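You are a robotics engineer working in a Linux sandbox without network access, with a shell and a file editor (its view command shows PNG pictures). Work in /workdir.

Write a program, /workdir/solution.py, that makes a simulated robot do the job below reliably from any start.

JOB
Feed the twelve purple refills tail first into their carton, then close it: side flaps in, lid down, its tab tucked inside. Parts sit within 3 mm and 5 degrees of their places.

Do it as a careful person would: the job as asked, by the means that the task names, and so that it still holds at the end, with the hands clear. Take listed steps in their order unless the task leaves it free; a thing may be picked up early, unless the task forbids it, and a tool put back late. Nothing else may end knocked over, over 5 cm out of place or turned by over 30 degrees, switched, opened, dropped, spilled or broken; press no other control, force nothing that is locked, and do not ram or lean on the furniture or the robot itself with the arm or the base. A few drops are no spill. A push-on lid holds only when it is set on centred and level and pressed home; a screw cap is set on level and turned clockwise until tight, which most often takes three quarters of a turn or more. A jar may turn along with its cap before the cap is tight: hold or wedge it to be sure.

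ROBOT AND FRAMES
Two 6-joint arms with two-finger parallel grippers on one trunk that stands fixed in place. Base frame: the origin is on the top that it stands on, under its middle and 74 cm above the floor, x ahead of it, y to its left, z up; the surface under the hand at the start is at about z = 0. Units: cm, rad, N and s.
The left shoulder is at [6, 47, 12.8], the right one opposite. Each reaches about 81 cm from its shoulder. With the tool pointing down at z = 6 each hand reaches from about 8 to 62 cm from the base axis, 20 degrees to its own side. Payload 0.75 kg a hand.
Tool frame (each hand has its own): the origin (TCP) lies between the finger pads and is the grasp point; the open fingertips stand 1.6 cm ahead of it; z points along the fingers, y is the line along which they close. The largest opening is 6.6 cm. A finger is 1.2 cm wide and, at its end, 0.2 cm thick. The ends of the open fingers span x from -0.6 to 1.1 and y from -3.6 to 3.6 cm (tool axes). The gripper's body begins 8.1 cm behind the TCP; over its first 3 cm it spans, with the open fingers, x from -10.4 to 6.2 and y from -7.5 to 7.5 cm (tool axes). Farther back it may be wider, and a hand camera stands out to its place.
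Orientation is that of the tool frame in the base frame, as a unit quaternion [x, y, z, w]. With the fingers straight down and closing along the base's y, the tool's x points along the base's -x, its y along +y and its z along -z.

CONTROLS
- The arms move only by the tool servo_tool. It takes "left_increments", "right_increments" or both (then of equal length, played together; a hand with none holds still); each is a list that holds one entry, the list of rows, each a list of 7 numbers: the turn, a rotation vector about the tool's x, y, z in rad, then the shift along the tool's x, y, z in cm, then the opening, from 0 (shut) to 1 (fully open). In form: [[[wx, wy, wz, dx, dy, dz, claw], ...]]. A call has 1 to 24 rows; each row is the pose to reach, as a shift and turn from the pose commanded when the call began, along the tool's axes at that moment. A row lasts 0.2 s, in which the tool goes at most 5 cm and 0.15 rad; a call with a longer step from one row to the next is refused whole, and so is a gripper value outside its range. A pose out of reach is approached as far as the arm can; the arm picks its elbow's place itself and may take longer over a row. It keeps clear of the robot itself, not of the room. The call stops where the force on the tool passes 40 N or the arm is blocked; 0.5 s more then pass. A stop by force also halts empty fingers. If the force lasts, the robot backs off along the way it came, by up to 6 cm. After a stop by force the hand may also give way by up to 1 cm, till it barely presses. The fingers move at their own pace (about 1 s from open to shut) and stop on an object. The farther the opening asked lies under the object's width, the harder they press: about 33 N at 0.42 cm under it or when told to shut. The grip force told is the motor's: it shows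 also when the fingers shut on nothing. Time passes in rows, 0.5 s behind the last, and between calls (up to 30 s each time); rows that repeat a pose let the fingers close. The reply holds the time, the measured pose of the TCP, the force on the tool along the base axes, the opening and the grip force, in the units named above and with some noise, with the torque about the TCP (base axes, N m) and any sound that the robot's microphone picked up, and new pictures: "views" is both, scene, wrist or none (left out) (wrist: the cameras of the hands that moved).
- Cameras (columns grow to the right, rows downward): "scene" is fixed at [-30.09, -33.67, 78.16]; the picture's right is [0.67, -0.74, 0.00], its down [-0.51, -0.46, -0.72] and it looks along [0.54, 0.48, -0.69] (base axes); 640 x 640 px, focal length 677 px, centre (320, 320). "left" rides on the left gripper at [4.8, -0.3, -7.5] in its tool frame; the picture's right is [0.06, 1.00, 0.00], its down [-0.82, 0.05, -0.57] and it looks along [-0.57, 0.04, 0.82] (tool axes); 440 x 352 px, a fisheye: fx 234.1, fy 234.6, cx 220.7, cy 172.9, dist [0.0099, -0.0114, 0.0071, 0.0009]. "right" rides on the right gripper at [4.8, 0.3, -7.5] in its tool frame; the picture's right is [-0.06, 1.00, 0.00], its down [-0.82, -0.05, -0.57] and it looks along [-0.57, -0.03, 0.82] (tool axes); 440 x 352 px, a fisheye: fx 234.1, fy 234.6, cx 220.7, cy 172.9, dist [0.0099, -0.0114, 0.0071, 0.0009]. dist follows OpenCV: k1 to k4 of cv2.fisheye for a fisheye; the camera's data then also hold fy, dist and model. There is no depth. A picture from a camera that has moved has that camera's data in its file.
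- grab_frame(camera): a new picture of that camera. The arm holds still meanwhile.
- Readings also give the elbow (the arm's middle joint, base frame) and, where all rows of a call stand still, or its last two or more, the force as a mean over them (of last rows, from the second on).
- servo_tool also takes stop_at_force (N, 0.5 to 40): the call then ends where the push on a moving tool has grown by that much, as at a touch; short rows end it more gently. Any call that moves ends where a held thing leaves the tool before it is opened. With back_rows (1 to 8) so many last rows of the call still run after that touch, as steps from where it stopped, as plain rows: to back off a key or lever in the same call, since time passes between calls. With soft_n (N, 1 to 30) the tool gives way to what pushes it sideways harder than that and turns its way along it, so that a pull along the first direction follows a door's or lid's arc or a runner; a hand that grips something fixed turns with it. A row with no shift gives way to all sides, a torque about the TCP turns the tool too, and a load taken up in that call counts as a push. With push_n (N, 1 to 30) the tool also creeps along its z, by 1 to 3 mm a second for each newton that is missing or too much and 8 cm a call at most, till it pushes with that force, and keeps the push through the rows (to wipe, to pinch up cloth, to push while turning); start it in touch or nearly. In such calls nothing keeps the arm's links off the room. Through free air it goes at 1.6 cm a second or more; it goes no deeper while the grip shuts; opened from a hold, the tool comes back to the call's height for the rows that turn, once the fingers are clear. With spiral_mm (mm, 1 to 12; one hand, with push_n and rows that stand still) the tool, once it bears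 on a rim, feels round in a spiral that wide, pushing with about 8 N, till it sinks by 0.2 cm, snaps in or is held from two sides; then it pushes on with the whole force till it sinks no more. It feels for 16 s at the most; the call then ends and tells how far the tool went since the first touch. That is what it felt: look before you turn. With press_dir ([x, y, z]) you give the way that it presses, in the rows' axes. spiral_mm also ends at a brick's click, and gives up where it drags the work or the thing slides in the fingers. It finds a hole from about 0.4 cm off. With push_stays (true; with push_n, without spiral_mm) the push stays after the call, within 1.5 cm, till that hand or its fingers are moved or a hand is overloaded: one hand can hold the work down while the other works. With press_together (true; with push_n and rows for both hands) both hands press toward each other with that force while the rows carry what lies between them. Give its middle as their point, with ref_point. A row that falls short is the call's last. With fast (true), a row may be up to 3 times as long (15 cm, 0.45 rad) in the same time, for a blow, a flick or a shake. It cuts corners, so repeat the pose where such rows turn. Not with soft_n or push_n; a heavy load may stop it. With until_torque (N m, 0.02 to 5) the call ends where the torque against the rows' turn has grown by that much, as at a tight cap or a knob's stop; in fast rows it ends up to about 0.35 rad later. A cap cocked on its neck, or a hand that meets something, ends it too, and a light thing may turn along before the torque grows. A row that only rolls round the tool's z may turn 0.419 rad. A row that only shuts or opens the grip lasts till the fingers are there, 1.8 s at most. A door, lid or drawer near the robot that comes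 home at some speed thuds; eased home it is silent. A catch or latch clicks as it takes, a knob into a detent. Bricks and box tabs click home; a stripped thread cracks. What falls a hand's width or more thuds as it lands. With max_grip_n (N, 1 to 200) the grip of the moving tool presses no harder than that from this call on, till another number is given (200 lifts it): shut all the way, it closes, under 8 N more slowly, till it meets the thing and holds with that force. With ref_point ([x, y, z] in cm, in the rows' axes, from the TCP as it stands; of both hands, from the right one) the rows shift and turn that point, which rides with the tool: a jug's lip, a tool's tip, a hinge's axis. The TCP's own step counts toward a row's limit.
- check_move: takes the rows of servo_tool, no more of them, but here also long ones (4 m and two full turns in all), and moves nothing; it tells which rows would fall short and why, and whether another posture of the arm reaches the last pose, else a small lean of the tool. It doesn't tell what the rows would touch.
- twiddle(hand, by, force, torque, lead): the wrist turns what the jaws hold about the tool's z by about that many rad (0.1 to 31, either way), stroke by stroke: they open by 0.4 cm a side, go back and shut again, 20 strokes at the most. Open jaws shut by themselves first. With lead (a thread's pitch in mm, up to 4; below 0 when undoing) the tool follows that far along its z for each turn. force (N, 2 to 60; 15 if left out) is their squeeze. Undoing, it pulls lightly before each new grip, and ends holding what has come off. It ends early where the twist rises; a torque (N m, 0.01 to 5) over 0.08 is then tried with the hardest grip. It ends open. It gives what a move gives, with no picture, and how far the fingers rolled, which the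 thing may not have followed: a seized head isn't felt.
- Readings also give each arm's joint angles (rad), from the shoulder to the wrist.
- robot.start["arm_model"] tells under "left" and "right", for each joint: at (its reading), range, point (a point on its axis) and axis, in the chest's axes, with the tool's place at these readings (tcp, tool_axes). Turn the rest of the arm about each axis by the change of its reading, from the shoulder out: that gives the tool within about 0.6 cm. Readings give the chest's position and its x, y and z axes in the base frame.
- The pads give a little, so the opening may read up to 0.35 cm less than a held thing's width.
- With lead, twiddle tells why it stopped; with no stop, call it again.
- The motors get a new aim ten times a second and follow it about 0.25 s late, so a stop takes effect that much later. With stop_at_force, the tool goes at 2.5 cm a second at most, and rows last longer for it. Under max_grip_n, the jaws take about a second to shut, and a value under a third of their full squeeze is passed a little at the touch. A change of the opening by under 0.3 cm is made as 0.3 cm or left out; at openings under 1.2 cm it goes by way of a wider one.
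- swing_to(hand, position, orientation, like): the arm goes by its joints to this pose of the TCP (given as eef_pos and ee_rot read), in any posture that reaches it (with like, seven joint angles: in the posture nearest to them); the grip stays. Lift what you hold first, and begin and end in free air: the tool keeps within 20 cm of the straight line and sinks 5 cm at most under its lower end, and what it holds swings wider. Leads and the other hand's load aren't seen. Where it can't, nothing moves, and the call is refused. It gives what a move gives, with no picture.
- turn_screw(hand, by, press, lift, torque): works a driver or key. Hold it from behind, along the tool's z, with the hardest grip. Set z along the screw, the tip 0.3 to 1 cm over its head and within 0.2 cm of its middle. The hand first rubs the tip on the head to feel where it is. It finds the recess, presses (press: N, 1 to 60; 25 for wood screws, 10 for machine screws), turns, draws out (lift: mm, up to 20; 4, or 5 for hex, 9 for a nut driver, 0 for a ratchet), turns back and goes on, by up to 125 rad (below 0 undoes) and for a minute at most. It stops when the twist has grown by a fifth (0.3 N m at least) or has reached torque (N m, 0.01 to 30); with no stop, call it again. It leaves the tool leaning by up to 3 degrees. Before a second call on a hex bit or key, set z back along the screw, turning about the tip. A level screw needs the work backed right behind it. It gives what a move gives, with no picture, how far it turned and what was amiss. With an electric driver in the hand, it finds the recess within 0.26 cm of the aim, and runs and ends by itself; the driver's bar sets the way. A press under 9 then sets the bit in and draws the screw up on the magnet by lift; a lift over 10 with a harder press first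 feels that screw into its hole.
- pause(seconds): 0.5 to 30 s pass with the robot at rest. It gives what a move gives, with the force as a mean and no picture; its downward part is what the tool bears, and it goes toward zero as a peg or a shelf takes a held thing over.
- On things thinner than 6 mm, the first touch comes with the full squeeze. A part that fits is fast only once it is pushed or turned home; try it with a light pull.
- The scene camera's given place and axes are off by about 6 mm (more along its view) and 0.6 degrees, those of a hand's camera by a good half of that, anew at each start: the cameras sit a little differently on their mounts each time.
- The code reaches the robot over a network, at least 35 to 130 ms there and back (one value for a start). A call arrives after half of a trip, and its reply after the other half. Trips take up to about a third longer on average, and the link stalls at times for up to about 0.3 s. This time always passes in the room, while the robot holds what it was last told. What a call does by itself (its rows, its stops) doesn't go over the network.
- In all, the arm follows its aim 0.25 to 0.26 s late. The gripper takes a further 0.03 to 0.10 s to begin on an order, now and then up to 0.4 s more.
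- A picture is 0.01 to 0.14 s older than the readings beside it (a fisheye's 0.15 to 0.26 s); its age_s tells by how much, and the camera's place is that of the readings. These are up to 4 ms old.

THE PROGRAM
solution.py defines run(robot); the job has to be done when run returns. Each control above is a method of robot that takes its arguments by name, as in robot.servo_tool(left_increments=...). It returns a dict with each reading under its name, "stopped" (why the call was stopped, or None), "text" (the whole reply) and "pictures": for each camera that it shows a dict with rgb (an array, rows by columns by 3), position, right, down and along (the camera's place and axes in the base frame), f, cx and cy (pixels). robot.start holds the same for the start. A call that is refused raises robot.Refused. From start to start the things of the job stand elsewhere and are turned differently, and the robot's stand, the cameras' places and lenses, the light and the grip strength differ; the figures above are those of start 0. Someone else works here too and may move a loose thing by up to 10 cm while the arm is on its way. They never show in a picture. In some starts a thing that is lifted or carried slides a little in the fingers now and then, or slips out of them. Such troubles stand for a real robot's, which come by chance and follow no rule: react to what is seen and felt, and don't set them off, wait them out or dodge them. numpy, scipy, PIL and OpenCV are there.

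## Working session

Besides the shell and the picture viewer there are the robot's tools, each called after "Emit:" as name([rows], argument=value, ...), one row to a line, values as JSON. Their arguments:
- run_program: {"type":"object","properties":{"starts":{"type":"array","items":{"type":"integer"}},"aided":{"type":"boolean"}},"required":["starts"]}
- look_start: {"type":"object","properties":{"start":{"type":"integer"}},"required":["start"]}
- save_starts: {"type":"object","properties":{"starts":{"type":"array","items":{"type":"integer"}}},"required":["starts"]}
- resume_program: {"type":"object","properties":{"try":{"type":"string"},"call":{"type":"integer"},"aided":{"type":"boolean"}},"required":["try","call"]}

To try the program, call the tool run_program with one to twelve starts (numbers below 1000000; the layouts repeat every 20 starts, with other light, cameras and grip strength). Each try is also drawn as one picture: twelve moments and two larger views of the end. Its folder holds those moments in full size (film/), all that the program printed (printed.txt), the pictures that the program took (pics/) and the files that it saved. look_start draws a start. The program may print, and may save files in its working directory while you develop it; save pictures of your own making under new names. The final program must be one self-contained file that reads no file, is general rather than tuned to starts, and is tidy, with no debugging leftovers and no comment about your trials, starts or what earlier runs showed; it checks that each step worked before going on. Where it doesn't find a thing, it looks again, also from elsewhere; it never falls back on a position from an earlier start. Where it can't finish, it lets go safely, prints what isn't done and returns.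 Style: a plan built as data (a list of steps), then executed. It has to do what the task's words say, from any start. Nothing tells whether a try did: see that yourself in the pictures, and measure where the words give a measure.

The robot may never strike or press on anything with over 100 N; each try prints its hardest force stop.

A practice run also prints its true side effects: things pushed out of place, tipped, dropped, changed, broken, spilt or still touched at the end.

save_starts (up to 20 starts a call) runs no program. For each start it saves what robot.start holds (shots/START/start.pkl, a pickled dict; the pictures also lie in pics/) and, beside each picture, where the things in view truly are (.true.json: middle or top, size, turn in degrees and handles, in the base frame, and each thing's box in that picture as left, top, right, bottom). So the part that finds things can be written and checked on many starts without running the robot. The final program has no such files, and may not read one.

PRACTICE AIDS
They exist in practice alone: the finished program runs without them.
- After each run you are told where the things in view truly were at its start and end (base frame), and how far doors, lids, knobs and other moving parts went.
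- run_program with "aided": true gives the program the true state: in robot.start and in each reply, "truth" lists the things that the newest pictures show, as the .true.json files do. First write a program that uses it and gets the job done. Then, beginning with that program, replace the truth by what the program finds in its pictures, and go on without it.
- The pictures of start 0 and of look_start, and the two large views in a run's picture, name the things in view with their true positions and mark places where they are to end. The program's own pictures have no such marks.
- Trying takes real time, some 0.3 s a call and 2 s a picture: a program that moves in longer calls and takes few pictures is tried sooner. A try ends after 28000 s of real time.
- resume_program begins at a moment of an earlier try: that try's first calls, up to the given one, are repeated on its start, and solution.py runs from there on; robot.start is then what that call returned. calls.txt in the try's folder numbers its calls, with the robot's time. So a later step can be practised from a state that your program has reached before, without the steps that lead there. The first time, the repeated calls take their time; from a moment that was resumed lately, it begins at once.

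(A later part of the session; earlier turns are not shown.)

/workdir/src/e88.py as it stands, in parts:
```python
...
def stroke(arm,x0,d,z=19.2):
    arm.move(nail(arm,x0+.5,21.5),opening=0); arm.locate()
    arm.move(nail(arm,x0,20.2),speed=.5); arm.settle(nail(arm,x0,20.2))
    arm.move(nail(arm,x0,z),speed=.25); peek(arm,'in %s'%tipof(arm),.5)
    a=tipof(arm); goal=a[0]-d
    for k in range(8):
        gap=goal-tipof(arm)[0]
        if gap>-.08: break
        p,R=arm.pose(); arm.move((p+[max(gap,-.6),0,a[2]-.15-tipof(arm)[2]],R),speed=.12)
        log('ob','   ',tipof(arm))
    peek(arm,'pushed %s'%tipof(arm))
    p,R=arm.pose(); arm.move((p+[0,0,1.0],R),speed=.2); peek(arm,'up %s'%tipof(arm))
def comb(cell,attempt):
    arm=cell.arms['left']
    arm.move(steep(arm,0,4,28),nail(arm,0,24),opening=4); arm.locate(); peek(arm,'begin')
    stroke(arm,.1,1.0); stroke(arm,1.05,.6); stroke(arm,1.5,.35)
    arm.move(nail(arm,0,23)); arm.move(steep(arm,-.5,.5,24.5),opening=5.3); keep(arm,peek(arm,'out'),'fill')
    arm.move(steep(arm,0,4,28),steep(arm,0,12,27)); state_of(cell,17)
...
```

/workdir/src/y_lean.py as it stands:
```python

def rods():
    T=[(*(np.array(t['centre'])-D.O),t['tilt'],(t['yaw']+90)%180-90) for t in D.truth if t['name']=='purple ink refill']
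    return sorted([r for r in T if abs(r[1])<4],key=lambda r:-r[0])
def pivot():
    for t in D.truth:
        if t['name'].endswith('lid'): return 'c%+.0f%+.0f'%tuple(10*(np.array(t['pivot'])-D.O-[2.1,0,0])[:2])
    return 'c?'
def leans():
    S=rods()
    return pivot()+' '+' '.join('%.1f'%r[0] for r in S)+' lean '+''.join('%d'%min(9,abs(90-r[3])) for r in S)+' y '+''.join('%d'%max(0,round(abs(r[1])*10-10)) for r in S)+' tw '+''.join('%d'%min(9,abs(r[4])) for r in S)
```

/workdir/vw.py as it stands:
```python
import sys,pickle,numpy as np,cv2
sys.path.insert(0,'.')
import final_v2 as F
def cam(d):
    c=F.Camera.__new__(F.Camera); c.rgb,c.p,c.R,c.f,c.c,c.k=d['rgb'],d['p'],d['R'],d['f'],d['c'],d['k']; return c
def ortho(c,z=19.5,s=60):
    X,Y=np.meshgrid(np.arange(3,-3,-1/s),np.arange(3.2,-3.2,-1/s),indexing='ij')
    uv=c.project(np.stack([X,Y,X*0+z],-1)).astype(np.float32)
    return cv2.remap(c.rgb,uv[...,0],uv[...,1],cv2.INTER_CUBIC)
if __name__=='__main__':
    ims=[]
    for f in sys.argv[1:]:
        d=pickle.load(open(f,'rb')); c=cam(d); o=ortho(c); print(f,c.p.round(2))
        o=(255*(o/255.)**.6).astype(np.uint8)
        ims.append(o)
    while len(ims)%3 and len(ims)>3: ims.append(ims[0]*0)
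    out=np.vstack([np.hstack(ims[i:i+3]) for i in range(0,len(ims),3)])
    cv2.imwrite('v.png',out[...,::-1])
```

```bash
cd /workdir && cat runs/125_start1021/ob.txt;  python3 vw.py runs/125_start1021/*fill.pkl
```

```text
397 begin c-1+0 1.9 1.7 1.3 1.0 0.7 0.4 0.1 -0.2 -0.5 -0.7 -1.1 -1.3 lean 111112222344 y 322123222312
406 in [ 0.04 -0.35 19.44] c-1+0 1.9 1.7 1.3 1.0 0.6 0.4 0.1 -0.2 -0.5 -0.8 -1.1 -1.4 lean 111112222234 y 322123212312
    [-0.47 -0.24 19.45]
    [-0.94 -0.22 19.43]
410 pushed [-0.94 -0.22 19.43] c-1+0 1.9 1.7 1.2 1.0 0.7 0.4 0.1 -0.7 -1.0 -1.3 -1.6 -1.9 lean 011112211100 y 322123212312
413 up [-1.03 -0.03 19.98] c-1+0 1.9 1.7 1.2 1.0 0.7 0.4 0.1 -0.7 -1.1 -1.3 -1.6 -1.9 lean 011112222100 y 322123222312
422 in [ 1.01 -0.26 19.47] c-1+0 1.9 1.7 1.2 1.0 0.6 0.4 0.1 -0.7 -1.1 -1.3 -1.7 -1.9 lean 011111222100 y 322123222322
    [ 0.57 -0.09 19.48]
    [ 0.34 -0.09 19.45]
426 pushed [ 0.34 -0.09 19.45] c-1+0 1.9 1.7 1.1 0.6 0.3 0.0 -0.2 -0.7 -1.1 -1.3 -1.7 -1.9 lean 010111022100 y 322113222312
429 up [ 0.28  0.12 20.17] c-1+0 1.9 1.6 1.1 0.2 -0.1 -0.4 -0.6 -0.9 -1.2 -1.4 -1.8 -2.0 lean 000443333211 y 322113222312
436 in [ 1.55 -0.08 19.47] c-1+0 1.9 1.6 1.1 0.2 -0.1 -0.4 -0.6 -0.9 -1.2 -1.4 -1.8 -2.0 lean 000443333211 y 322123222312
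    [ 1.19 -0.1  19.46]
439 pushed [ 1.19 -0.1  19.46] c-1+0 1.8 1.4 0.5 0.2 -0.1 -0.4 -0.6 -0.9 -1.2 -1.5 -1.8 -2.0 lean 014443333211 y 321113222312
442 up [ 1.04  0.07 19.97] c-1+0 1.8 1.0 0.5 0.2 -0.1 -0.4 -0.7 -0.9 -1.2 -1.5 -1.8 -2.0 lean 044443333211 y 321113222312
446 out c-1+0 1.8 1.0 0.5 0.2 -0.1 -0.4 -0.7 -0.9 -1.2 -1.5 -1.8 -2.0 lean 044443333211 y 321113222312
runs/125_start1021/0446_l_fill.pkl [-0.16  1.29 33.59]
```

```bash
cd /workdir && sed -i 's/stroke(arm,.1,1.0); stroke(arm,1.05,.6); stroke(arm,1.5,.35)/stroke(arm,.1,.65); stroke(arm,1.05,.35)/; s/if gap>-.08: break/if gap>-.12: break/' src/e88.py && ./mk.sh a_geo.py b_board.py c_arm.py d_job.py z_dbg.py y_lean.py s_state.py e88.py
```

```text
(no output)
```

Emit:
resume_program(try="119_start1021", call=393, aided=true)

```text
start 1021: the program ran to its end; ended at 563 s after 40 calls; force stops 0; side effects: none; picture: runs/126_start1021/film.png
truly, at the start (base frame, cm): purple ink refill middle [14.8, 14.0, 10.3], turned 180.0 degrees; purple ink refill middle [22.8, 14.0, 10.3], turned 180.0 degrees; purple ink refill middle [14.8, 18.5, 10.3], turned 180.0 degrees; purple ink refill middle [22.8, 18.5, 10.3], turned 180.0 degrees; purple ink refill middle [14.8, 23.0, 10.3], turned 180.0 degrees; purple ink refill middle [22.8, 23.0, 10.3], turned 180.0 degrees; purple ink refill middle [14.8, -13.0, 10.3], turned 180.0 degrees; purple ink refill middle [22.8, -13.0, 10.3], turned 180.0 degrees; purple ink refill middle [14.8, -17.5, 10.3], turned 180.0 degrees; purple ink refill middle [22.8, -17.5, 10.3], turned 180.0 degrees; purple ink refill middle [14.8, -22.0, 10.3], turned 180.0 degrees; purple ink refill middle [22.8, -22.0, 10.3], turned 180.0 degrees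; purple ink carton tuck tab middle [23.4, 0.5, 24.1], turned to 12.0 degrees (shut 100.0, open 0.0); purple ink carton lid middle [22.0, 0.5, 21.7], turned to 122.0 degrees (shut 0.0, open 150.0); purple ink carton left flap middle [19.0, 3.6, 21.1], turned to 112.0 degrees (shut 0.0, open 140.0); purple ink carton right flap middle [19.0, -2.7, 21.0], turned to 118.0 degrees (shut 0.0, open 140.0)
truly, at the end (base frame, cm): purple ink refill middle [18.5, -0.7, 10.5], turned -180.0 degrees; purple ink refill middle [17.9, -0.6, 10.5], turned 179.0 degrees; purple ink refill middle [19.5, -0.7, 10.5], turned 178.0 degrees; purple ink refill middle [19.0, -0.7, 10.5], turned 180.0 degrees; purple ink refill middle [20.6, -0.7, 10.5], turned 179.0 degrees; purple ink refill middle [20.1, -0.7, 10.5], turned 174.0 degrees; purple ink refill middle [18.3, 1.8, 10.5], turned 179.0 degrees; purple ink refill middle [17.7, 1.7, 10.5], turned 177.0 degrees; purple ink refill middle [19.3, 1.8, 10.5], turned 180.0 degrees; purple ink refill middle [18.8, 1.7, 10.5], turned 180.0 degrees; purple ink refill middle [20.7, 1.8, 10.5], turned -176.0 degrees; purple ink refill middle [19.8, 1.6, 10.5], turned -178.0 degrees; purple ink carton left flap middle [18.9, 3.6, 21.1], turned to 112.8 degrees (shut 0.0, open 140.0); purple ink carton right flap middle [18.9, -2.6, 21.0], turned to 118.1 degrees (shut 0.0, open 140.0); purple ink carton tuck tab middle [23.6, 0.5, 24.0], turned to 12.0 degrees (shut 100.0, open 0.0); purple ink carton lid middle [22.1, 0.5, 21.6], turned to 125.5 degrees (shut 0.0, open 150.0)
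truly, parts that move: purple ink carton tuck tab turns from 100 (shut) to 0 (open) degrees: 12 at the start, 12 to 12 on the way, 12 at the end; purple ink carton lid turns from 0 (shut) to 150 (open) degrees: 122 at the start, 122 to 126 on the way, 125.5 at the end; purple ink carton left flap turns from 0 (shut) to 140 (open) degrees: 112 at the start, 112 to 112.8 on the way, 112.8 at the end; purple ink carton right flap turns from 0 (shut) to 140 (open) degrees: 118 at the start, 118 to 118.1 on the way, 118.1 at the end
Done: twelve refills are in the carton, and it is closed.
lef 112.8 lid 125.5 rig 118.1 tuc 12 [2. 0.]
```

```bash
cd /workdir && cat runs/126_start1021/ob.txt;  python3 vw.py runs/126_start1021/*fill.pkl runs/125_start1021/*fill.pkl runs/124_start1021/0429*fill.pkl
```

```text
397 begin c-1+0 1.9 1.7 1.3 1.0 0.7 0.4 0.1 -0.2 -0.5 -0.7 -1.1 -1.3 lean 111112222344 y 322123222312
405 in [ 0.12 -0.12 19.45] c-1+0 1.9 1.7 1.3 1.0 0.7 0.4 0.2 -0.1 -0.5 -0.7 -1.1 -1.3 lean 111112222344 y 322123222312
    [-0.31 -0.11 19.45]
    [-0.53 -0.1  19.46]
409 pushed [-0.53 -0.1  19.46] c-1+0 1.9 1.7 1.2 1.0 0.7 0.4 0.2 -0.5 -0.8 -1.0 -1.4 -1.6 lean 011112200122 y 322123222312
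412 up [-0.65  0.12 19.98] c-1+0 1.9 1.7 1.3 1.0 0.7 0.4 0.2 -0.1 -0.4 -0.6 -1.0 -1.2 lean 011112233345 y 322123222312
421 in [ 1.05 -0.14 19.46] c-1+0 1.9 1.7 1.3 1.0 0.7 0.4 0.2 -0.1 -0.4 -0.6 -1.0 -1.2 lean 011112233445 y 322123222322
    [ 0.83 -0.16 19.46]
    [ 0.67 -0.1  19.46]
425 pushed [ 0.67 -0.1  19.46] c-1+0 1.9 1.8 1.3 1.0 0.5 0.2 0.0 -0.3 -0.5 -0.8 -1.1 -1.4 lean 011101112234 y 322123222312
428 up [ 0.55  0.15 20.  ] c-1+0 1.9 1.8 1.3 1.0 0.7 0.5 0.2 0.0 -0.3 -0.5 -0.9 -1.1 lean 011122233455 y 322123222312
432 out c-1+0 1.9 1.8 1.3 1.0 0.7 0.5 0.2 0.0 -0.3 -0.5 -0.9 -1.1 lean 011122233455 y 322123222312
runs/126_start1021/0432_l_fill.pkl [-0.15  1.21 33.66]
runs/125_start1021/0446_l_fill.pkl [-0.16  1.29 33.59]
runs/124_start1021/0429_l_fill.pkl [ 0.33  0.75 33.37]
```

View /workdir/v.png

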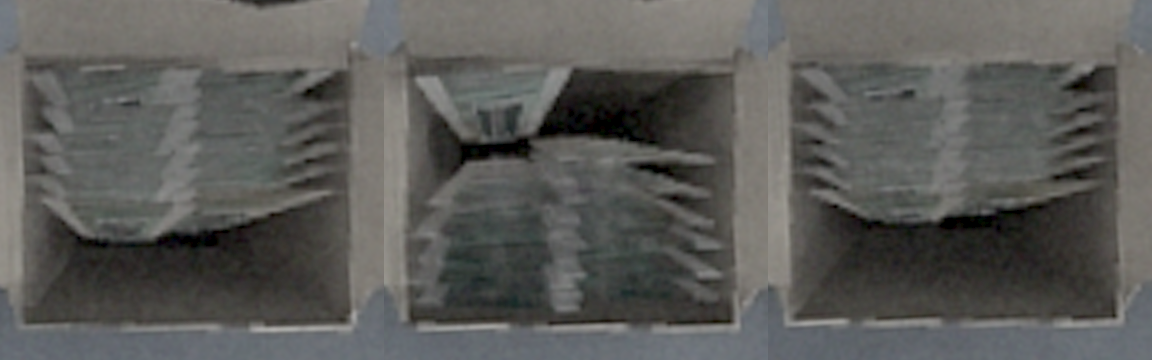

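```bash
cd /workdir; ls; ls src | tr '\n' ' '; wc -l final_v2.py src/[a-d]_*.py src/e83.py src/e88.py src/y_*.py src/z_dbg.py
```

```text
__pycache__
ba.pkl
ba.py
cl.sh
cy.py
dev
dump.py
fc.py
final_v1.py
final_v2.py
fl.py
fs.py
ft.py
fu.py
hs.py
ik.py
lib.py
mk.sh
mont.py
ob2.py
obs.py
ov.py
pics
pv.py
runs
score.py
shots
show.py
sim1.py
sim2.py
sim3.py
solution.py
src
src_old1
src_old2
src_old3
st.sh
start0
sw.py
sx.py
sy.py
t1.py
t10.py
t11.py
t12.py
t13.py
t14.py
t15.py
t16.py
t17.py
t18.py
t19.py
t2.py
t20.py
t21.py
t22.py
t23.py
t24.py
t25.py
t26.py
t27.py
t28.py
t29.py
t3.py
t30.py
t31.py
t32.py
t33.py
t34.py
t35.py
t36.py
t37.py
t38.py
t39.py
t4.py
t40.py
t41.py
t42.py
t43.py
t44.py
t45.py
t46.py
t47.py
t48.py
t49.py
t5.py
t50.py
t51.py
t52.py
t53.py
t54.py
t55.py
t6.py
t7.py
t8.py
t9.py
tl.py
tv.py
v
v.png
vw.py
a_geo.py b_board.py c_arm.py closure_ok.txt d_job.py e10.py e11.py e12.py e13.py e14.py e15.py e16.py e17.py e18.py e19.py e20.py e21.py e22.py e23.py e24.py e25.py e26.py e27.py e28.py e29.py e30.py e31.py e32.py e33.py e34.py e35.py e36.py e37.py e38.py e39.py e40.py e41.py e42.py e43.py e44.py e45.py e46.py e47.py e48.py e49.py e5.py e50.py e51.py e52.py e53.py e54.py e55.py e56.py e57.py e58.py e59.py e60.py e61.py e62.py e62a.py e63.py e64.py e65.py e66.py e67.py e68.py e69.py e7.py e70.py e71.py e72.py e73.py e74.py e75.py e76.py e77.py e78.py e79.py e8.py e80.py e81.py e82.py e83.py e84.py e85.py e86.py e87.py e88.py e9.py s_state.py y_close.py y_fill.py y_lean.py y_ob.py z_dbg.py   1063 final_v2.py
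   126 src/a_geo.py
   193 src/b_board.py
   318 src/c_arm.py
   426 src/d_job.py
   107 src/e83.py
    26 src/e88.py
    34 src/y_close.py
    20 src/y_fill.py
    11 src/y_lean.py
    29 src/y_ob.py
   114 src/z_dbg.py
  2467 total
```

```bash
cd /workdir; cat src/d_job.py
```

```text
# ---------------------------------------------------------------- getting ready

STEEP, FLAT = 40, 68       # degrees by which the fingers lean from straight down


def steep(arm, x, y, z):
    """A pose with y counted toward the arm's own side."""
    return np.array([x, y * arm.side, z], float), arm.tilted(STEEP)


def park(arm):
    arm.move(steep(arm, 0, 25, 29), opening=OPENING)


def find_work(cell, attempt):
    if cell.survey() is None:
        for arm in cell.arms.values():
            arm.move((np.array([30 - 6 * attempt, arm.side * (26 + 6 * attempt), 36]), arm.pose()[1]))
        raise Trouble("the board is not in view")


def take_posture(cell, attempt):
    """Brings each hand over its own racks, in the posture in which it works."""
    for arm in cell.arms.values():
        p, R = arm.pose()
        arm.move((np.array([8, arm.side * max(22, abs(p[1])), 33]), R))
    for arm in cell.arms.values():
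        view = steep(arm, 0, 20 - 3 * attempt, 30 + attempt)
        arm.swing(view)
        arm.calibrate()
        arm.locate()
        arm.settle(view, 0.3)
        arm.look()
    for arm in cell.arms.values():
        park(arm)


def learn_offsets(cell, attempt, hand):
    """Looks at the board from where the hand will let a refill go, and from where it will hold one up."""
    arm = cell.arms[hand]
    arm.move(steep(arm, 0, 10, 29), steep(arm, -1, -1, 27))
    arm.look()
    arm.move(steep(arm, -1, -1, 38.5))
    arm.look()
    park(arm)


# ---------------------------------------------------------------- the refills

GRASP = 18.0               # the height at which a refill is taken from its rack
CARRY = 22.8               # the height at which a refill's tail travels
LEAN = 2.1                 # degrees by which a refill is set down leaning toward the hinge


class Load:
    """A refill that hangs by its head in an arm's fingers: its tail and its axis in the tool frame."""

    def __init__(self, arm, slot):
        self.arm, self.slot = arm, slot
        p, R = arm.pose()
        self.tail = R.T @ (np.array([*slot, SLOT_FOOT]) - p) * [1, 0, 1]
        self.up = unit(R[2] * [1, 0, 1])

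    def where(self):
        p, R = self.arm.pose()
        return p + R @ self.tail, R @ self.up

    def pose(self, tail, lean=0.0):
        R = turn([0, np.radians(lean), 0]) @ axes([0, 0, 1], [0, 1, 0]) @ axes(self.up, self.arm.tilted(STEEP)[1]).T
        return np.asarray(tail, float) - R @ self.tail, R

    def bring(self, goal, within, tries, speed, lean=0.0):
        for _ in range(tries):
            tail, up = self.where()
            if (abs(tail - goal) < within).all() and abs(up[:2] - [np.radians(lean), 0]).max() < 0.011:
                break
            self.arm.move(self.pose(goal, lean), speed=speed)

    def inspect(self, view):
        """Checks in a scene picture that the refill is there and hangs as it was taken."""
        tail, up = self.where()
        angle = swing_of(view, tail + LENGTH * up, up)
        if angle is None and self.arm.width() < 0.08:
            raise Dropped("the fingers hold no refill")
        if angle is not None and abs(angle) > np.radians(3.5):
            swung = turn(self.arm.pose()[1][0] * [0, angle, 0])
            self.tail, self.up = swung @ self.tail, swung @ self.up
            raise Trouble("the refill has swung in the fingers")


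def pick(arm):
    """Draws the outermost refill on the arm's side out of its rack."""
    slot = next((slot for slot in arm.cell.slots if slot[1] * arm.side > 0), None)
    if slot is None:
        raise Trouble("no refill is left in the racks on this side")
    x, y = slot[0], abs(slot[1])
    over, head = steep(arm, x, y + 0.6, 22.3), steep(arm, x, y + 0.6, GRASP)
    arm.move(steep(arm, x, y, 26), over, opening=2.6)
    arm.cell.survey()
    arm.look()
    arm.settle(over, 0.3, 1)
    arm.move(head, speed=1.2)
    arm.settle(head, 0.15, 2)
    arm.look()
    arm.grip(0, 5)
    arm.load = Load(arm, slot)
    arm.cell.slots.remove(slot)
    p, R = arm.pose()
    arm.move((p + [0, 0, 6], R), speed=1.2)


def enter(load, x, y):
    """Carries the refill over the flap, and dips its tail into the mouth at x and y."""
    arm = load.arm
    here = load.where()[0]
    arm.move(load.pose([*here[:2], CARRY]))
    arm.move(load.pose([x, np.clip(here[1], -7, 7), CARRY]), load.pose([x, y, CARRY]))
    arm.move(load.pose([x, y, RIM + 1.4]), speed=1)
    view = arm.cell.survey()
    arm.look()
    load.inspect(view)
    load.bring([x, y, RIM + 0.8], [0.15, 0.2, 0.6], 6, 1)
    arm.move(load.pose([x, y, RIM - 1.8]), speed=0.5)
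    if load.where()[0][2] > RIM - 1.1:
        arm.move(load.pose(load.where()[0] - [0, 0, 0.8]), speed=0.5)
    if load.where()[0][2] > RIM - 1.0:
        raise Trouble("the refill's tail has caught at the mouth")


def lower(load, x, y, height):
    """Slides the refill down in front of the others, and sets its tail over x and y."""
    arm = load.arm
    mouth, low, out = load.where()[0][0], max(x - 0.4, -2.1), np.sign(y)
    middle = mouth + (low - mouth) * (0.5 if low < mouth else 0.3)
    arm.move(load.pose([mouth, 0.9 * out, 17]), load.pose([middle, 1.05 * out, 14], 0.5),
             load.pose([low, 1.1 * out, 8], 1.3), load.pose([low, 1.1 * out, height + 0.9], LEAN), speed=0.8)
    arm.locate()
    load.bring([max(x - 0.25, -2.1), 1.1 * out, height], [0.25, 0.2, 0.3], 3, 0.4, LEAN)
    if load.where()[0][2] > height + 1:
        raise Trouble("the refill does not slide down")
    arm.creep(load.tail, [x, y])


def let_go(arm, tight):
    """Opens a little and draws off. A refill that a tight place holds up is taken again and pushed down."""
    arm.load = None
    arm.grip(0.8)
    p, R = arm.pose()
    if tight:
        arm.grip(0)
        arm.move((p - [0, 0, 0.9], R), speed=0.5)
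        arm.grip(0.8)
    arm.move((p + [0, 0, 2.5], R), speed=1)
    arm.move(steep(arm, 0.3, 0, 26), opening=5.3)
    arm.locate()
    arm.move(steep(arm, 0, 12, 27))


def feed(cell, attempt, hand, mouth, place, height):
    """One refill from its rack to its place, which is in the row across from the hand."""
    arm = cell.arms[hand]
    for other in cell.arms.values():
        if other is not arm and abs(other.pose()[0][1]) < 22:
            park(other)
    try:
        if arm.load is None:
            pick(arm)
        enter(arm.load, max(mouth - 0.3 * attempt, -1.8), -0.6 * arm.side)
    except Dropped:
        cell.slots.insert(0, arm.load.slot)
        arm.load = None
        raise
    with suppress(Dropped):        # from here on, it can only fall into the carton
        lower(arm.load, place, -1.22 * arm.side, height)
    let_go(arm, tight=place < -1.9)


# ---------------------------------------------------------------- the closure

PINCH = 4.45               # the opening that stands the tab upright under the lid


def fingertip(arm, R, x, y, height, opening):
    """The pose that has the front finger's lowest corner at x and y, and that high over the rim."""
    across = R[:, 1] * np.sign(R[0, 1])
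    return np.array([x, y * arm.side, RIM + height]) + across * opening / 2 - R @ TIP, R


def flat(arm, x, y, height, opening=0.0, twist=10):
    """Fingers that come from the side, twisted so that the back one is the higher."""
    return fingertip(arm, arm.tilted(FLAT) @ turn([0, 0, np.radians(twist) * arm.side]), x, y, height, opening)


def astride(arm, x, height, opening, roll):
    """Fingers astride the lid, rolled so that the back one reaches down to the carton's wall."""
    return fingertip(arm, arm.tilted(STEEP, -roll), x, 0, height, opening)


def stand_by(arm):
    arm.move((np.array([0, 14 * arm.side, 27]), arm.tilted(FLAT)), opening=OPENING)


def view_from_above(arm):
    arm.move(steep(arm, 0, -1, 27), opening=OPENING)
    return arm.look()


def fold_flap(cell, attempt, hand, x, opening, twist):
    """Sweeps the flap on the hand's side inward with the front finger, which stays on it."""
    arm = cell.arms[hand]
    stand_by(arm)
    cell.survey()
    arm.look()
    arm.move(flat(arm, -3, 6, 2, OPENING, twist))
    arm.locate()
    outside, under, bent, down = (flat(arm, x, y, height, opening, twist)
                                  for y, height in ((5.2, 0.55), (3.6, 0.6), (2.3, 1.3), (1.4, 0.55)))
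    arm.move(outside, opening=opening)
    arm.locate()
    arm.settle(outside)
    arm.move(under, bent, speed=0.5)
    arm.move(down, speed=0.5)
    arm.locate()
    arm.settle(down)
    if np.linalg.norm(arm.pose()[0] - down[0]) > 0.7:
        raise Trouble("the finger has not got onto the flap")


def meet_lid(arm):
    """Comes from behind the half-shut lid and leans on it."""
    arm.move(flat(arm, 1.9, 4, 3.4), opening=0)
    arm.move(flat(arm, 1.7, 1.2, 3.3))
    arm.settle(flat(arm, 1.7, 1.2, 3.3))
    arm.glide(flat(arm, 0.1, 1.2, 2.3), pressing=True)


def lid_under(arm):
    """The angle, in degrees, of a lid that leans against the arm's fingertips."""
    p, R = arm.pose()
    x, _, z = p + R @ TIP
    return np.degrees(np.arctan2(z - RIM - 0.33, 2.65 - x))


def press_lid(arm, depth):
    """Presses until the lid lies flat, and takes the hand away."""
    for extra in (0, 0.5, 1):
        arm.glide(flat(arm, -1.2, 1.2, depth - extra), pressing=True)
        if lid_under(arm) < 1.8:
            break
    arm.glide(flat(arm, -1.2, 1.2, 3), pressing=True)
    stand_by(arm)


def lower_lid(cell, attempt):
    """The left hand's back finger draws the lid over the flaps; the right hand then presses it flat."""
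    left, right = cell.arms.values()
    for x, opening, twist in ((-0.6, 4.0, 20), (-0.7, 3.0, 24), (-0.9, 2.1, 24)):
        left.glide(flat(left, x, 1.4, 0.55, opening, twist), opening)
    right.move(flat(right, -0.9, 2.8, 0.9), speed=0.5)
    right.move(flat(right, -0.9, 5, 1.5), speed=1)
    meet_lid(right)
    left.move(flat(left, -0.9, 3, 0.8, 2.8, 24), opening=2.8, speed=0.5)
    left.move(flat(left, -1.2, 5.5, 1.2, 2.8, 24), speed=1)
    right.glide(flat(right, -0.7, 1.2, 1.4), pressing=True)
    press_lid(right, 0.1)
    left.move(steep(left, 0, 7, 27))
    camera = view_from_above(left)
    if lid_angle(camera) > 62 or flap_shows(camera, 1) or flap_shows(camera, -1):
        raise Trouble("the lid does not lie over both flaps")


def hold_lid(arm, height):
    """Holds the lid ajar under the fingertips."""
    arm.move(flat(arm, -3, 6, 3.4, OPENING), opening=OPENING)
    arm.locate()
    meet_lid(arm)
    arm.glide(flat(arm, -0.8, 1.2, height), pressing=True)
    arm.locate()
    arm.settle(flat(arm, -0.8, 1.2, height))


def pinch_tab(arm, holder, overlap):
    """Squeezes gently from the tab's edge to the back wall, while the holder lets the crease rise.

    The front finger reaches down past a straight tab's edge by overlap, so that its pad takes it.
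    """
    above = astride(arm, -3.65, 3.8, OPENING, 15)
    arm.move((above[0] + [0, 4 * arm.side, 0.6], above[1]))
    arm.locate()
    arm.move(above)
    arm.locate()
    arm.settle(above)
    lid = np.radians(lid_under(holder))
    height = np.clip(LID * np.sin(lid) + TAB * np.sin(lid - 0.21) - overlap, 0.5, 1.3)
    beside = astride(arm, -3.55, height, OPENING, 15)
    arm.move(beside, speed=0.8)
    arm.locate()
    arm.settle(beside)
    arm.glide(astride(arm, -2.85, height - 0.15, 5.4, 15), 5.4, pressing=True, max_grip_n=5)
    arm.glide(astride(arm, -2.3, 0.6, PINCH, 13), PINCH, pressing=True)
    for _ in range(4):
        if arm.width() > PINCH + 0.3 and lid_under(holder) < 28:
            p, R = holder.pose()
            holder.move((p + [0, 0, 0.3], R), speed=0.3)
            arm.grip(PINCH, 6)
    if arm.width() > PINCH + 0.3:
        raise Trouble("the tab does not fold")
    arm.glide(astride(arm, -2.1, 0.35, PINCH, 11), PINCH, max_grip_n=1.5)


def sink_tab(arm, pincher):
    """Lowers the lid until the pinched tab has entered behind the front wall; the pinch then lets go."""
    if lid_under(arm) > 31:
        raise Trouble("the lid stands too high to be pressed")
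    arm.glide(flat(arm, -1.0, 1.2, 0.3))
    if lid_under(arm) > 14:
        pincher.grip(PINCH + 0.32)
        arm.glide(flat(arm, -1.0, 1.2, 0), pressing=True)
    if lid_under(arm) > 16:
        raise Trouble("the lid does not go down")
    pincher.glide(astride(pincher, -2.5, 1.5, 5.4, 12), 5.4, pressing=True)
    pincher.move(steep(pincher, 0, 4, 26), opening=OPENING, max_grip_n=200)


def tuck_tab(cell, attempt):
    """The right hand holds the lid ajar, the left pinches the tab under, and the right presses both home."""
    left, right = cell.arms.values()
    height, overlap = (1.4, 0.5) if attempt % 4 == 0 else (1.5, 0.9)     # a tab that was bent before hangs lower
    tucked = attempt > 0 and lid_angle(view_from_above(left)) < 10
    left.move(steep(left, 0, 12, 28), opening=OPENING)
    cell.survey()
    hold_lid(right, height)
    if not tucked:
        pinch_tab(left, right, overlap)
        sink_tab(right, left)
    press_lid(right, -0.3)
    cell.call("pause", seconds=2)
    if lid_angle(view_from_above(left)) > 4:
        raise Trouble("the lid does not stay down, so its tab is not home")


def clear_hands(cell, attempt):
    for arm in cell.arms.values():
        park(arm)


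# ---------------------------------------------------------------- the plan

Step = namedtuple("Step", "words action arguments tries")

# The carton fills from the hinge forward, the two rows taking turns to go first.
# Each refill: the hand, the x at which it enters, the x of its tail, and the height it is let go at.
REFILLS = [(("left", "right", "right", "left")[n % 4], min(-0.2, 0.22 - 0.17 * n),
            min(1.0, 1.15 - 0.59 * (n // 2) - 0.2 * (n % 2)), 5.6 if n < 4 else 5.1) for n in range(12)]

PLAN = [
    Step("find the board", find_work, (), 4),
    Step("bring the hands over the racks", take_posture, (), 3),
    Step("sight the carton with the left hand", learn_offsets, ("left",), 3),
    Step("sight the carton with the right hand", learn_offsets, ("right",), 3),
    *(Step(f"feed refill {n + 1}", feed, refill, 5) for n, refill in enumerate(REFILLS)),
    Step("fold in the right flap", fold_flap, ("right", -0.9, 0.0, 10), 3),
    Step("fold in the left flap", fold_flap, ("left", -0.6, OPENING, 16), 3),
    Step("bring the lid down", lower_lid, (), 1),
    Step("tuck in the tab", tuck_tab, (), 8),
    Step("clear the hands", clear_hands, (), 2),
]


def withdraw(arm):
    """Lifts the hand straight up, clear of the work; an empty hand first loosens its fingers."""
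    p, R = arm.pose()
    if arm.load is None:
        arm.grip(min(OPENING, arm.width() + 1), max_grip_n=200)
        lifted = p + [0, 0, max(0.0, 27 - p[2])]
        arm.move((lifted, R), (lifted + [0, 5 * arm.side * (abs(p[1]) < 10), 0], R), speed=1)
    else:
        arm.move((p + [0, 0, max(0.0, CARRY - arm.load.where()[0][2])], R), speed=1)


def put_back(arm):
    """Stands the refill in hand in its rack again. The fingers open only once its tail is in the slot."""
    load = arm.load
    here, (x, y) = load.where()[0], load.slot
    arm.move(*(load.pose([*spot, CARRY]) for spot in ((-1, here[1]), (-1, 7 * arm.side), (x, y))))
    for dx, dy in ((0, 0), (0, 0.3), (0, -0.3), (0.2, 0), (-0.2, 0), (0, 0.6), (0, -0.6)):
        arm.move(load.pose([x + dx, y + dy, RACK + 3]), speed=1.2)
        arm.locate()
        load.bring([x + dx, y + dy, RACK + 0.7], [0.1, 0.12, 0.4], 6, 0.6)
        arm.move(load.pose([x + dx, y + dy, RACK - 1.5]), speed=0.4)
        if load.where()[0][2] < RACK - 0.8:
            arm.move(load.pose([x, y, SLOT_FOOT + 0.5]), speed=0.5)
            arm.load = None
            break
    withdraw(arm)


def carry_out(cell, step):
    """Tries a step until it has worked; False where it never does."""
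    for attempt in range(step.tries):
        try:
            step.action(cell, attempt, *step.arguments)
            return True
        except (Trouble, cell.robot.Refused) as trouble:
            print(f"{step.words}: {trouble}")
        for arm in reversed(cell.arms.values()):
            if arm.name in step.arguments or not step.arguments:
                with suppress(Trouble, cell.robot.Refused):
                    withdraw(arm)
    return False


def run(robot):
    cell = Cell(robot)
    for number, step in enumerate(PLAN):
        if not carry_out(cell, step):
            for arm in cell.arms.values():
                with suppress(Trouble, robot.Refused):
                    withdraw(arm)
                    if arm.load is not None:
                        put_back(arm)
            print("Not done:", "; ".join(left.words for left in PLAN[number:]))
            return
    print("Done: twelve refills are in the carton, and it is closed.")
```

View /workdir/start0/pics/000_scene.png

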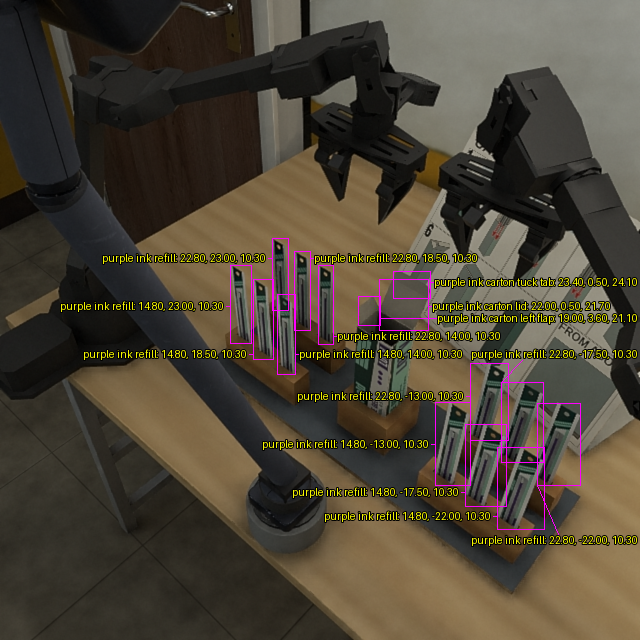

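```bash
cd /workdir; ls start0 start0/pics shots | head -50; ls runs | tail -25; cat shots/0/pics/*scene.true.json 2>/dev/null | head -c 5000
```

```text
shots:
0
1
10
11
12
13
14
15
16
17
18
19
2
3
4
5
6
7
8
9

start0:
pics

start0/pics:
000_left.json
000_left.png
000_right.json
000_right.png
000_scene.json
000_scene.png
115_start1021
115_start1384
116_start1021
116_start1384
117_start1021
117_start1384
118_start5002
118_start5023
118_start5045
118_start5067
118_start5088
118_start5109
118_start5130
118_start5153
118_start5174
118_start5196
119_start1021
119_start1384
120_start1021
121_start1021
122_start1021
123_start1021
124_start1021
125_start1021
126_start1021
{"time_s": 0.0, "things": [{"name": "purple ink refill", "centre": [14.8, 14.0, 10.3], "size": [18.0, 2.7, 0.4], "yaw": 180.0, "tilt": 90, "foot_top_z": [1.3, 19.3], "box": [277, 294, 295, 374]}, {"name": "purple ink refill", "centre": [22.8, 14.0, 10.3], "size": [18.0, 2.7, 0.4], "yaw": 180.0, "tilt": 90, "foot_top_z": [1.3, 19.3], "box": [318, 265, 333, 344]}, {"name": "purple ink refill", "centre": [14.8, 18.5, 10.3], "size": [18.0, 2.7, 0.4], "yaw": 180.0, "tilt": 90, "foot_top_z": [1.3, 19.3], "box": [253, 279, 273, 359]}, {"name": "purple ink refill", "centre": [22.8, 18.5, 10.3], "size": [18.0, 2.7, 0.4], "yaw": 180.0, "tilt": 90, "foot_top_z": [1.3, 19.3], "box": [294, 251, 310, 330]}, {"name": "purple ink refill", "centre": [14.8, 23.0, 10.3], "size": [18.0, 2.7, 0.4], "yaw": 180.0, "tilt": 90, "foot_top_z": [1.3, 19.3], "box": [230, 265, 251, 343]}, {"name": "purple ink refill", "centre": [22.8, 23.0, 10.3], "size": [18.0, 2.7, 0.4], "yaw": 180.0, "tilt": 90, "foot_top_z": [1.3, 19.3], "box": [272, 238, 288, 310]}, {"name": "purple ink refill", "centre": [14.8, -13.0, 10.3], "size": [18.0, 2.7, 0.4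], "yaw": 180.0, "tilt": 90, "foot_top_z": [1.3, 19.3], "box": [435, 402, 470, 485]}, {"name": "purple ink refill", "centre": [22.8, -13.0, 10.3], "size": [18.0, 2.7, 0.4], "yaw": 180.0, "tilt": 90, "foot_top_z": [1.3, 19.3], "box": [470, 363, 508, 440]}, {"name": "purple ink refill", "centre": [14.8, -17.5, 10.3], "size": [18.0, 2.7, 0.4], "yaw": 180.0, "tilt": 90, "foot_top_z": [1.3, 19.3], "box": [465, 424, 506, 506]}, {"name": "purple ink refill", "centre": [22.8, -17.5, 10.3], "size": [18.0, 2.7, 0.4], "yaw": 180.0, "tilt": 90, "foot_top_z": [1.3, 19.3], "box": [501, 382, 543, 462]}, {"name": "purple ink refill", "centre": [14.8, -22.0, 10.3], "size": [18.0, 2.7, 0.4], "yaw": 180.0, "tilt": 90, "foot_top_z": [1.3, 19.3], "box": [497, 447, 544, 529]}, {"name": "purple ink refill", "centre": [22.8, -22.0, 10.3], "size": [18.0, 2.7, 0.4], "yaw": 180.0, "tilt": 90, "foot_top_z": [1.3, 19.3], "box": [537, 403, 580, 485]}, {"name": "purple ink carton tuck tab", "centre": [23.4, 0.5, 24.1], "handles": [[23.6, 0.5, 24.6]], "moves": "turns", "axis": [0.0, -1.0, 0.0], "pivot": [23.2, 0.5, 23.5], "now": 12.0, "shut_open": [100.0, 0.0], "box": [393, 271, 430, 298]}, {"name": "purple ink carton lid", "centre": [22.0, 0.5, 21.7], "handles": [[23.1, 0.5, 23.3]], "moves": "turns", "axis": [0.0, 1.0, 0.0], "pivot": [20.9, 0.5, 20.1], "now": 122.0, "shut_open": [0.0, 150.0], "box": [379, 279, 428, 330]}, {"name": "purple ink carton right flap", "centre": [19.0, -2.7, 21.0], "handles": [[18.8, -3.1, 21.7]], "moves": "turns", "axis": [1.0, 0.0, 0.0], "pivot": [18.8, -2.2, 20.1], "now": 118.0, "shut_open": [0.0, 140.0]}, {"name": "purple ink carton left flap", "centre": [19.0, 3.6, 21.1], "handles": [[18.8, 3.9, 21.7]], "moves": "turns", "axis": [-1.0, 0.0, 0.0], "pivot": [18.8, 3.2, 20.1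], "now": 112.0, "shut_open": [0.0, 140.0], "box": [358, 296, 380, 325]}]}
```

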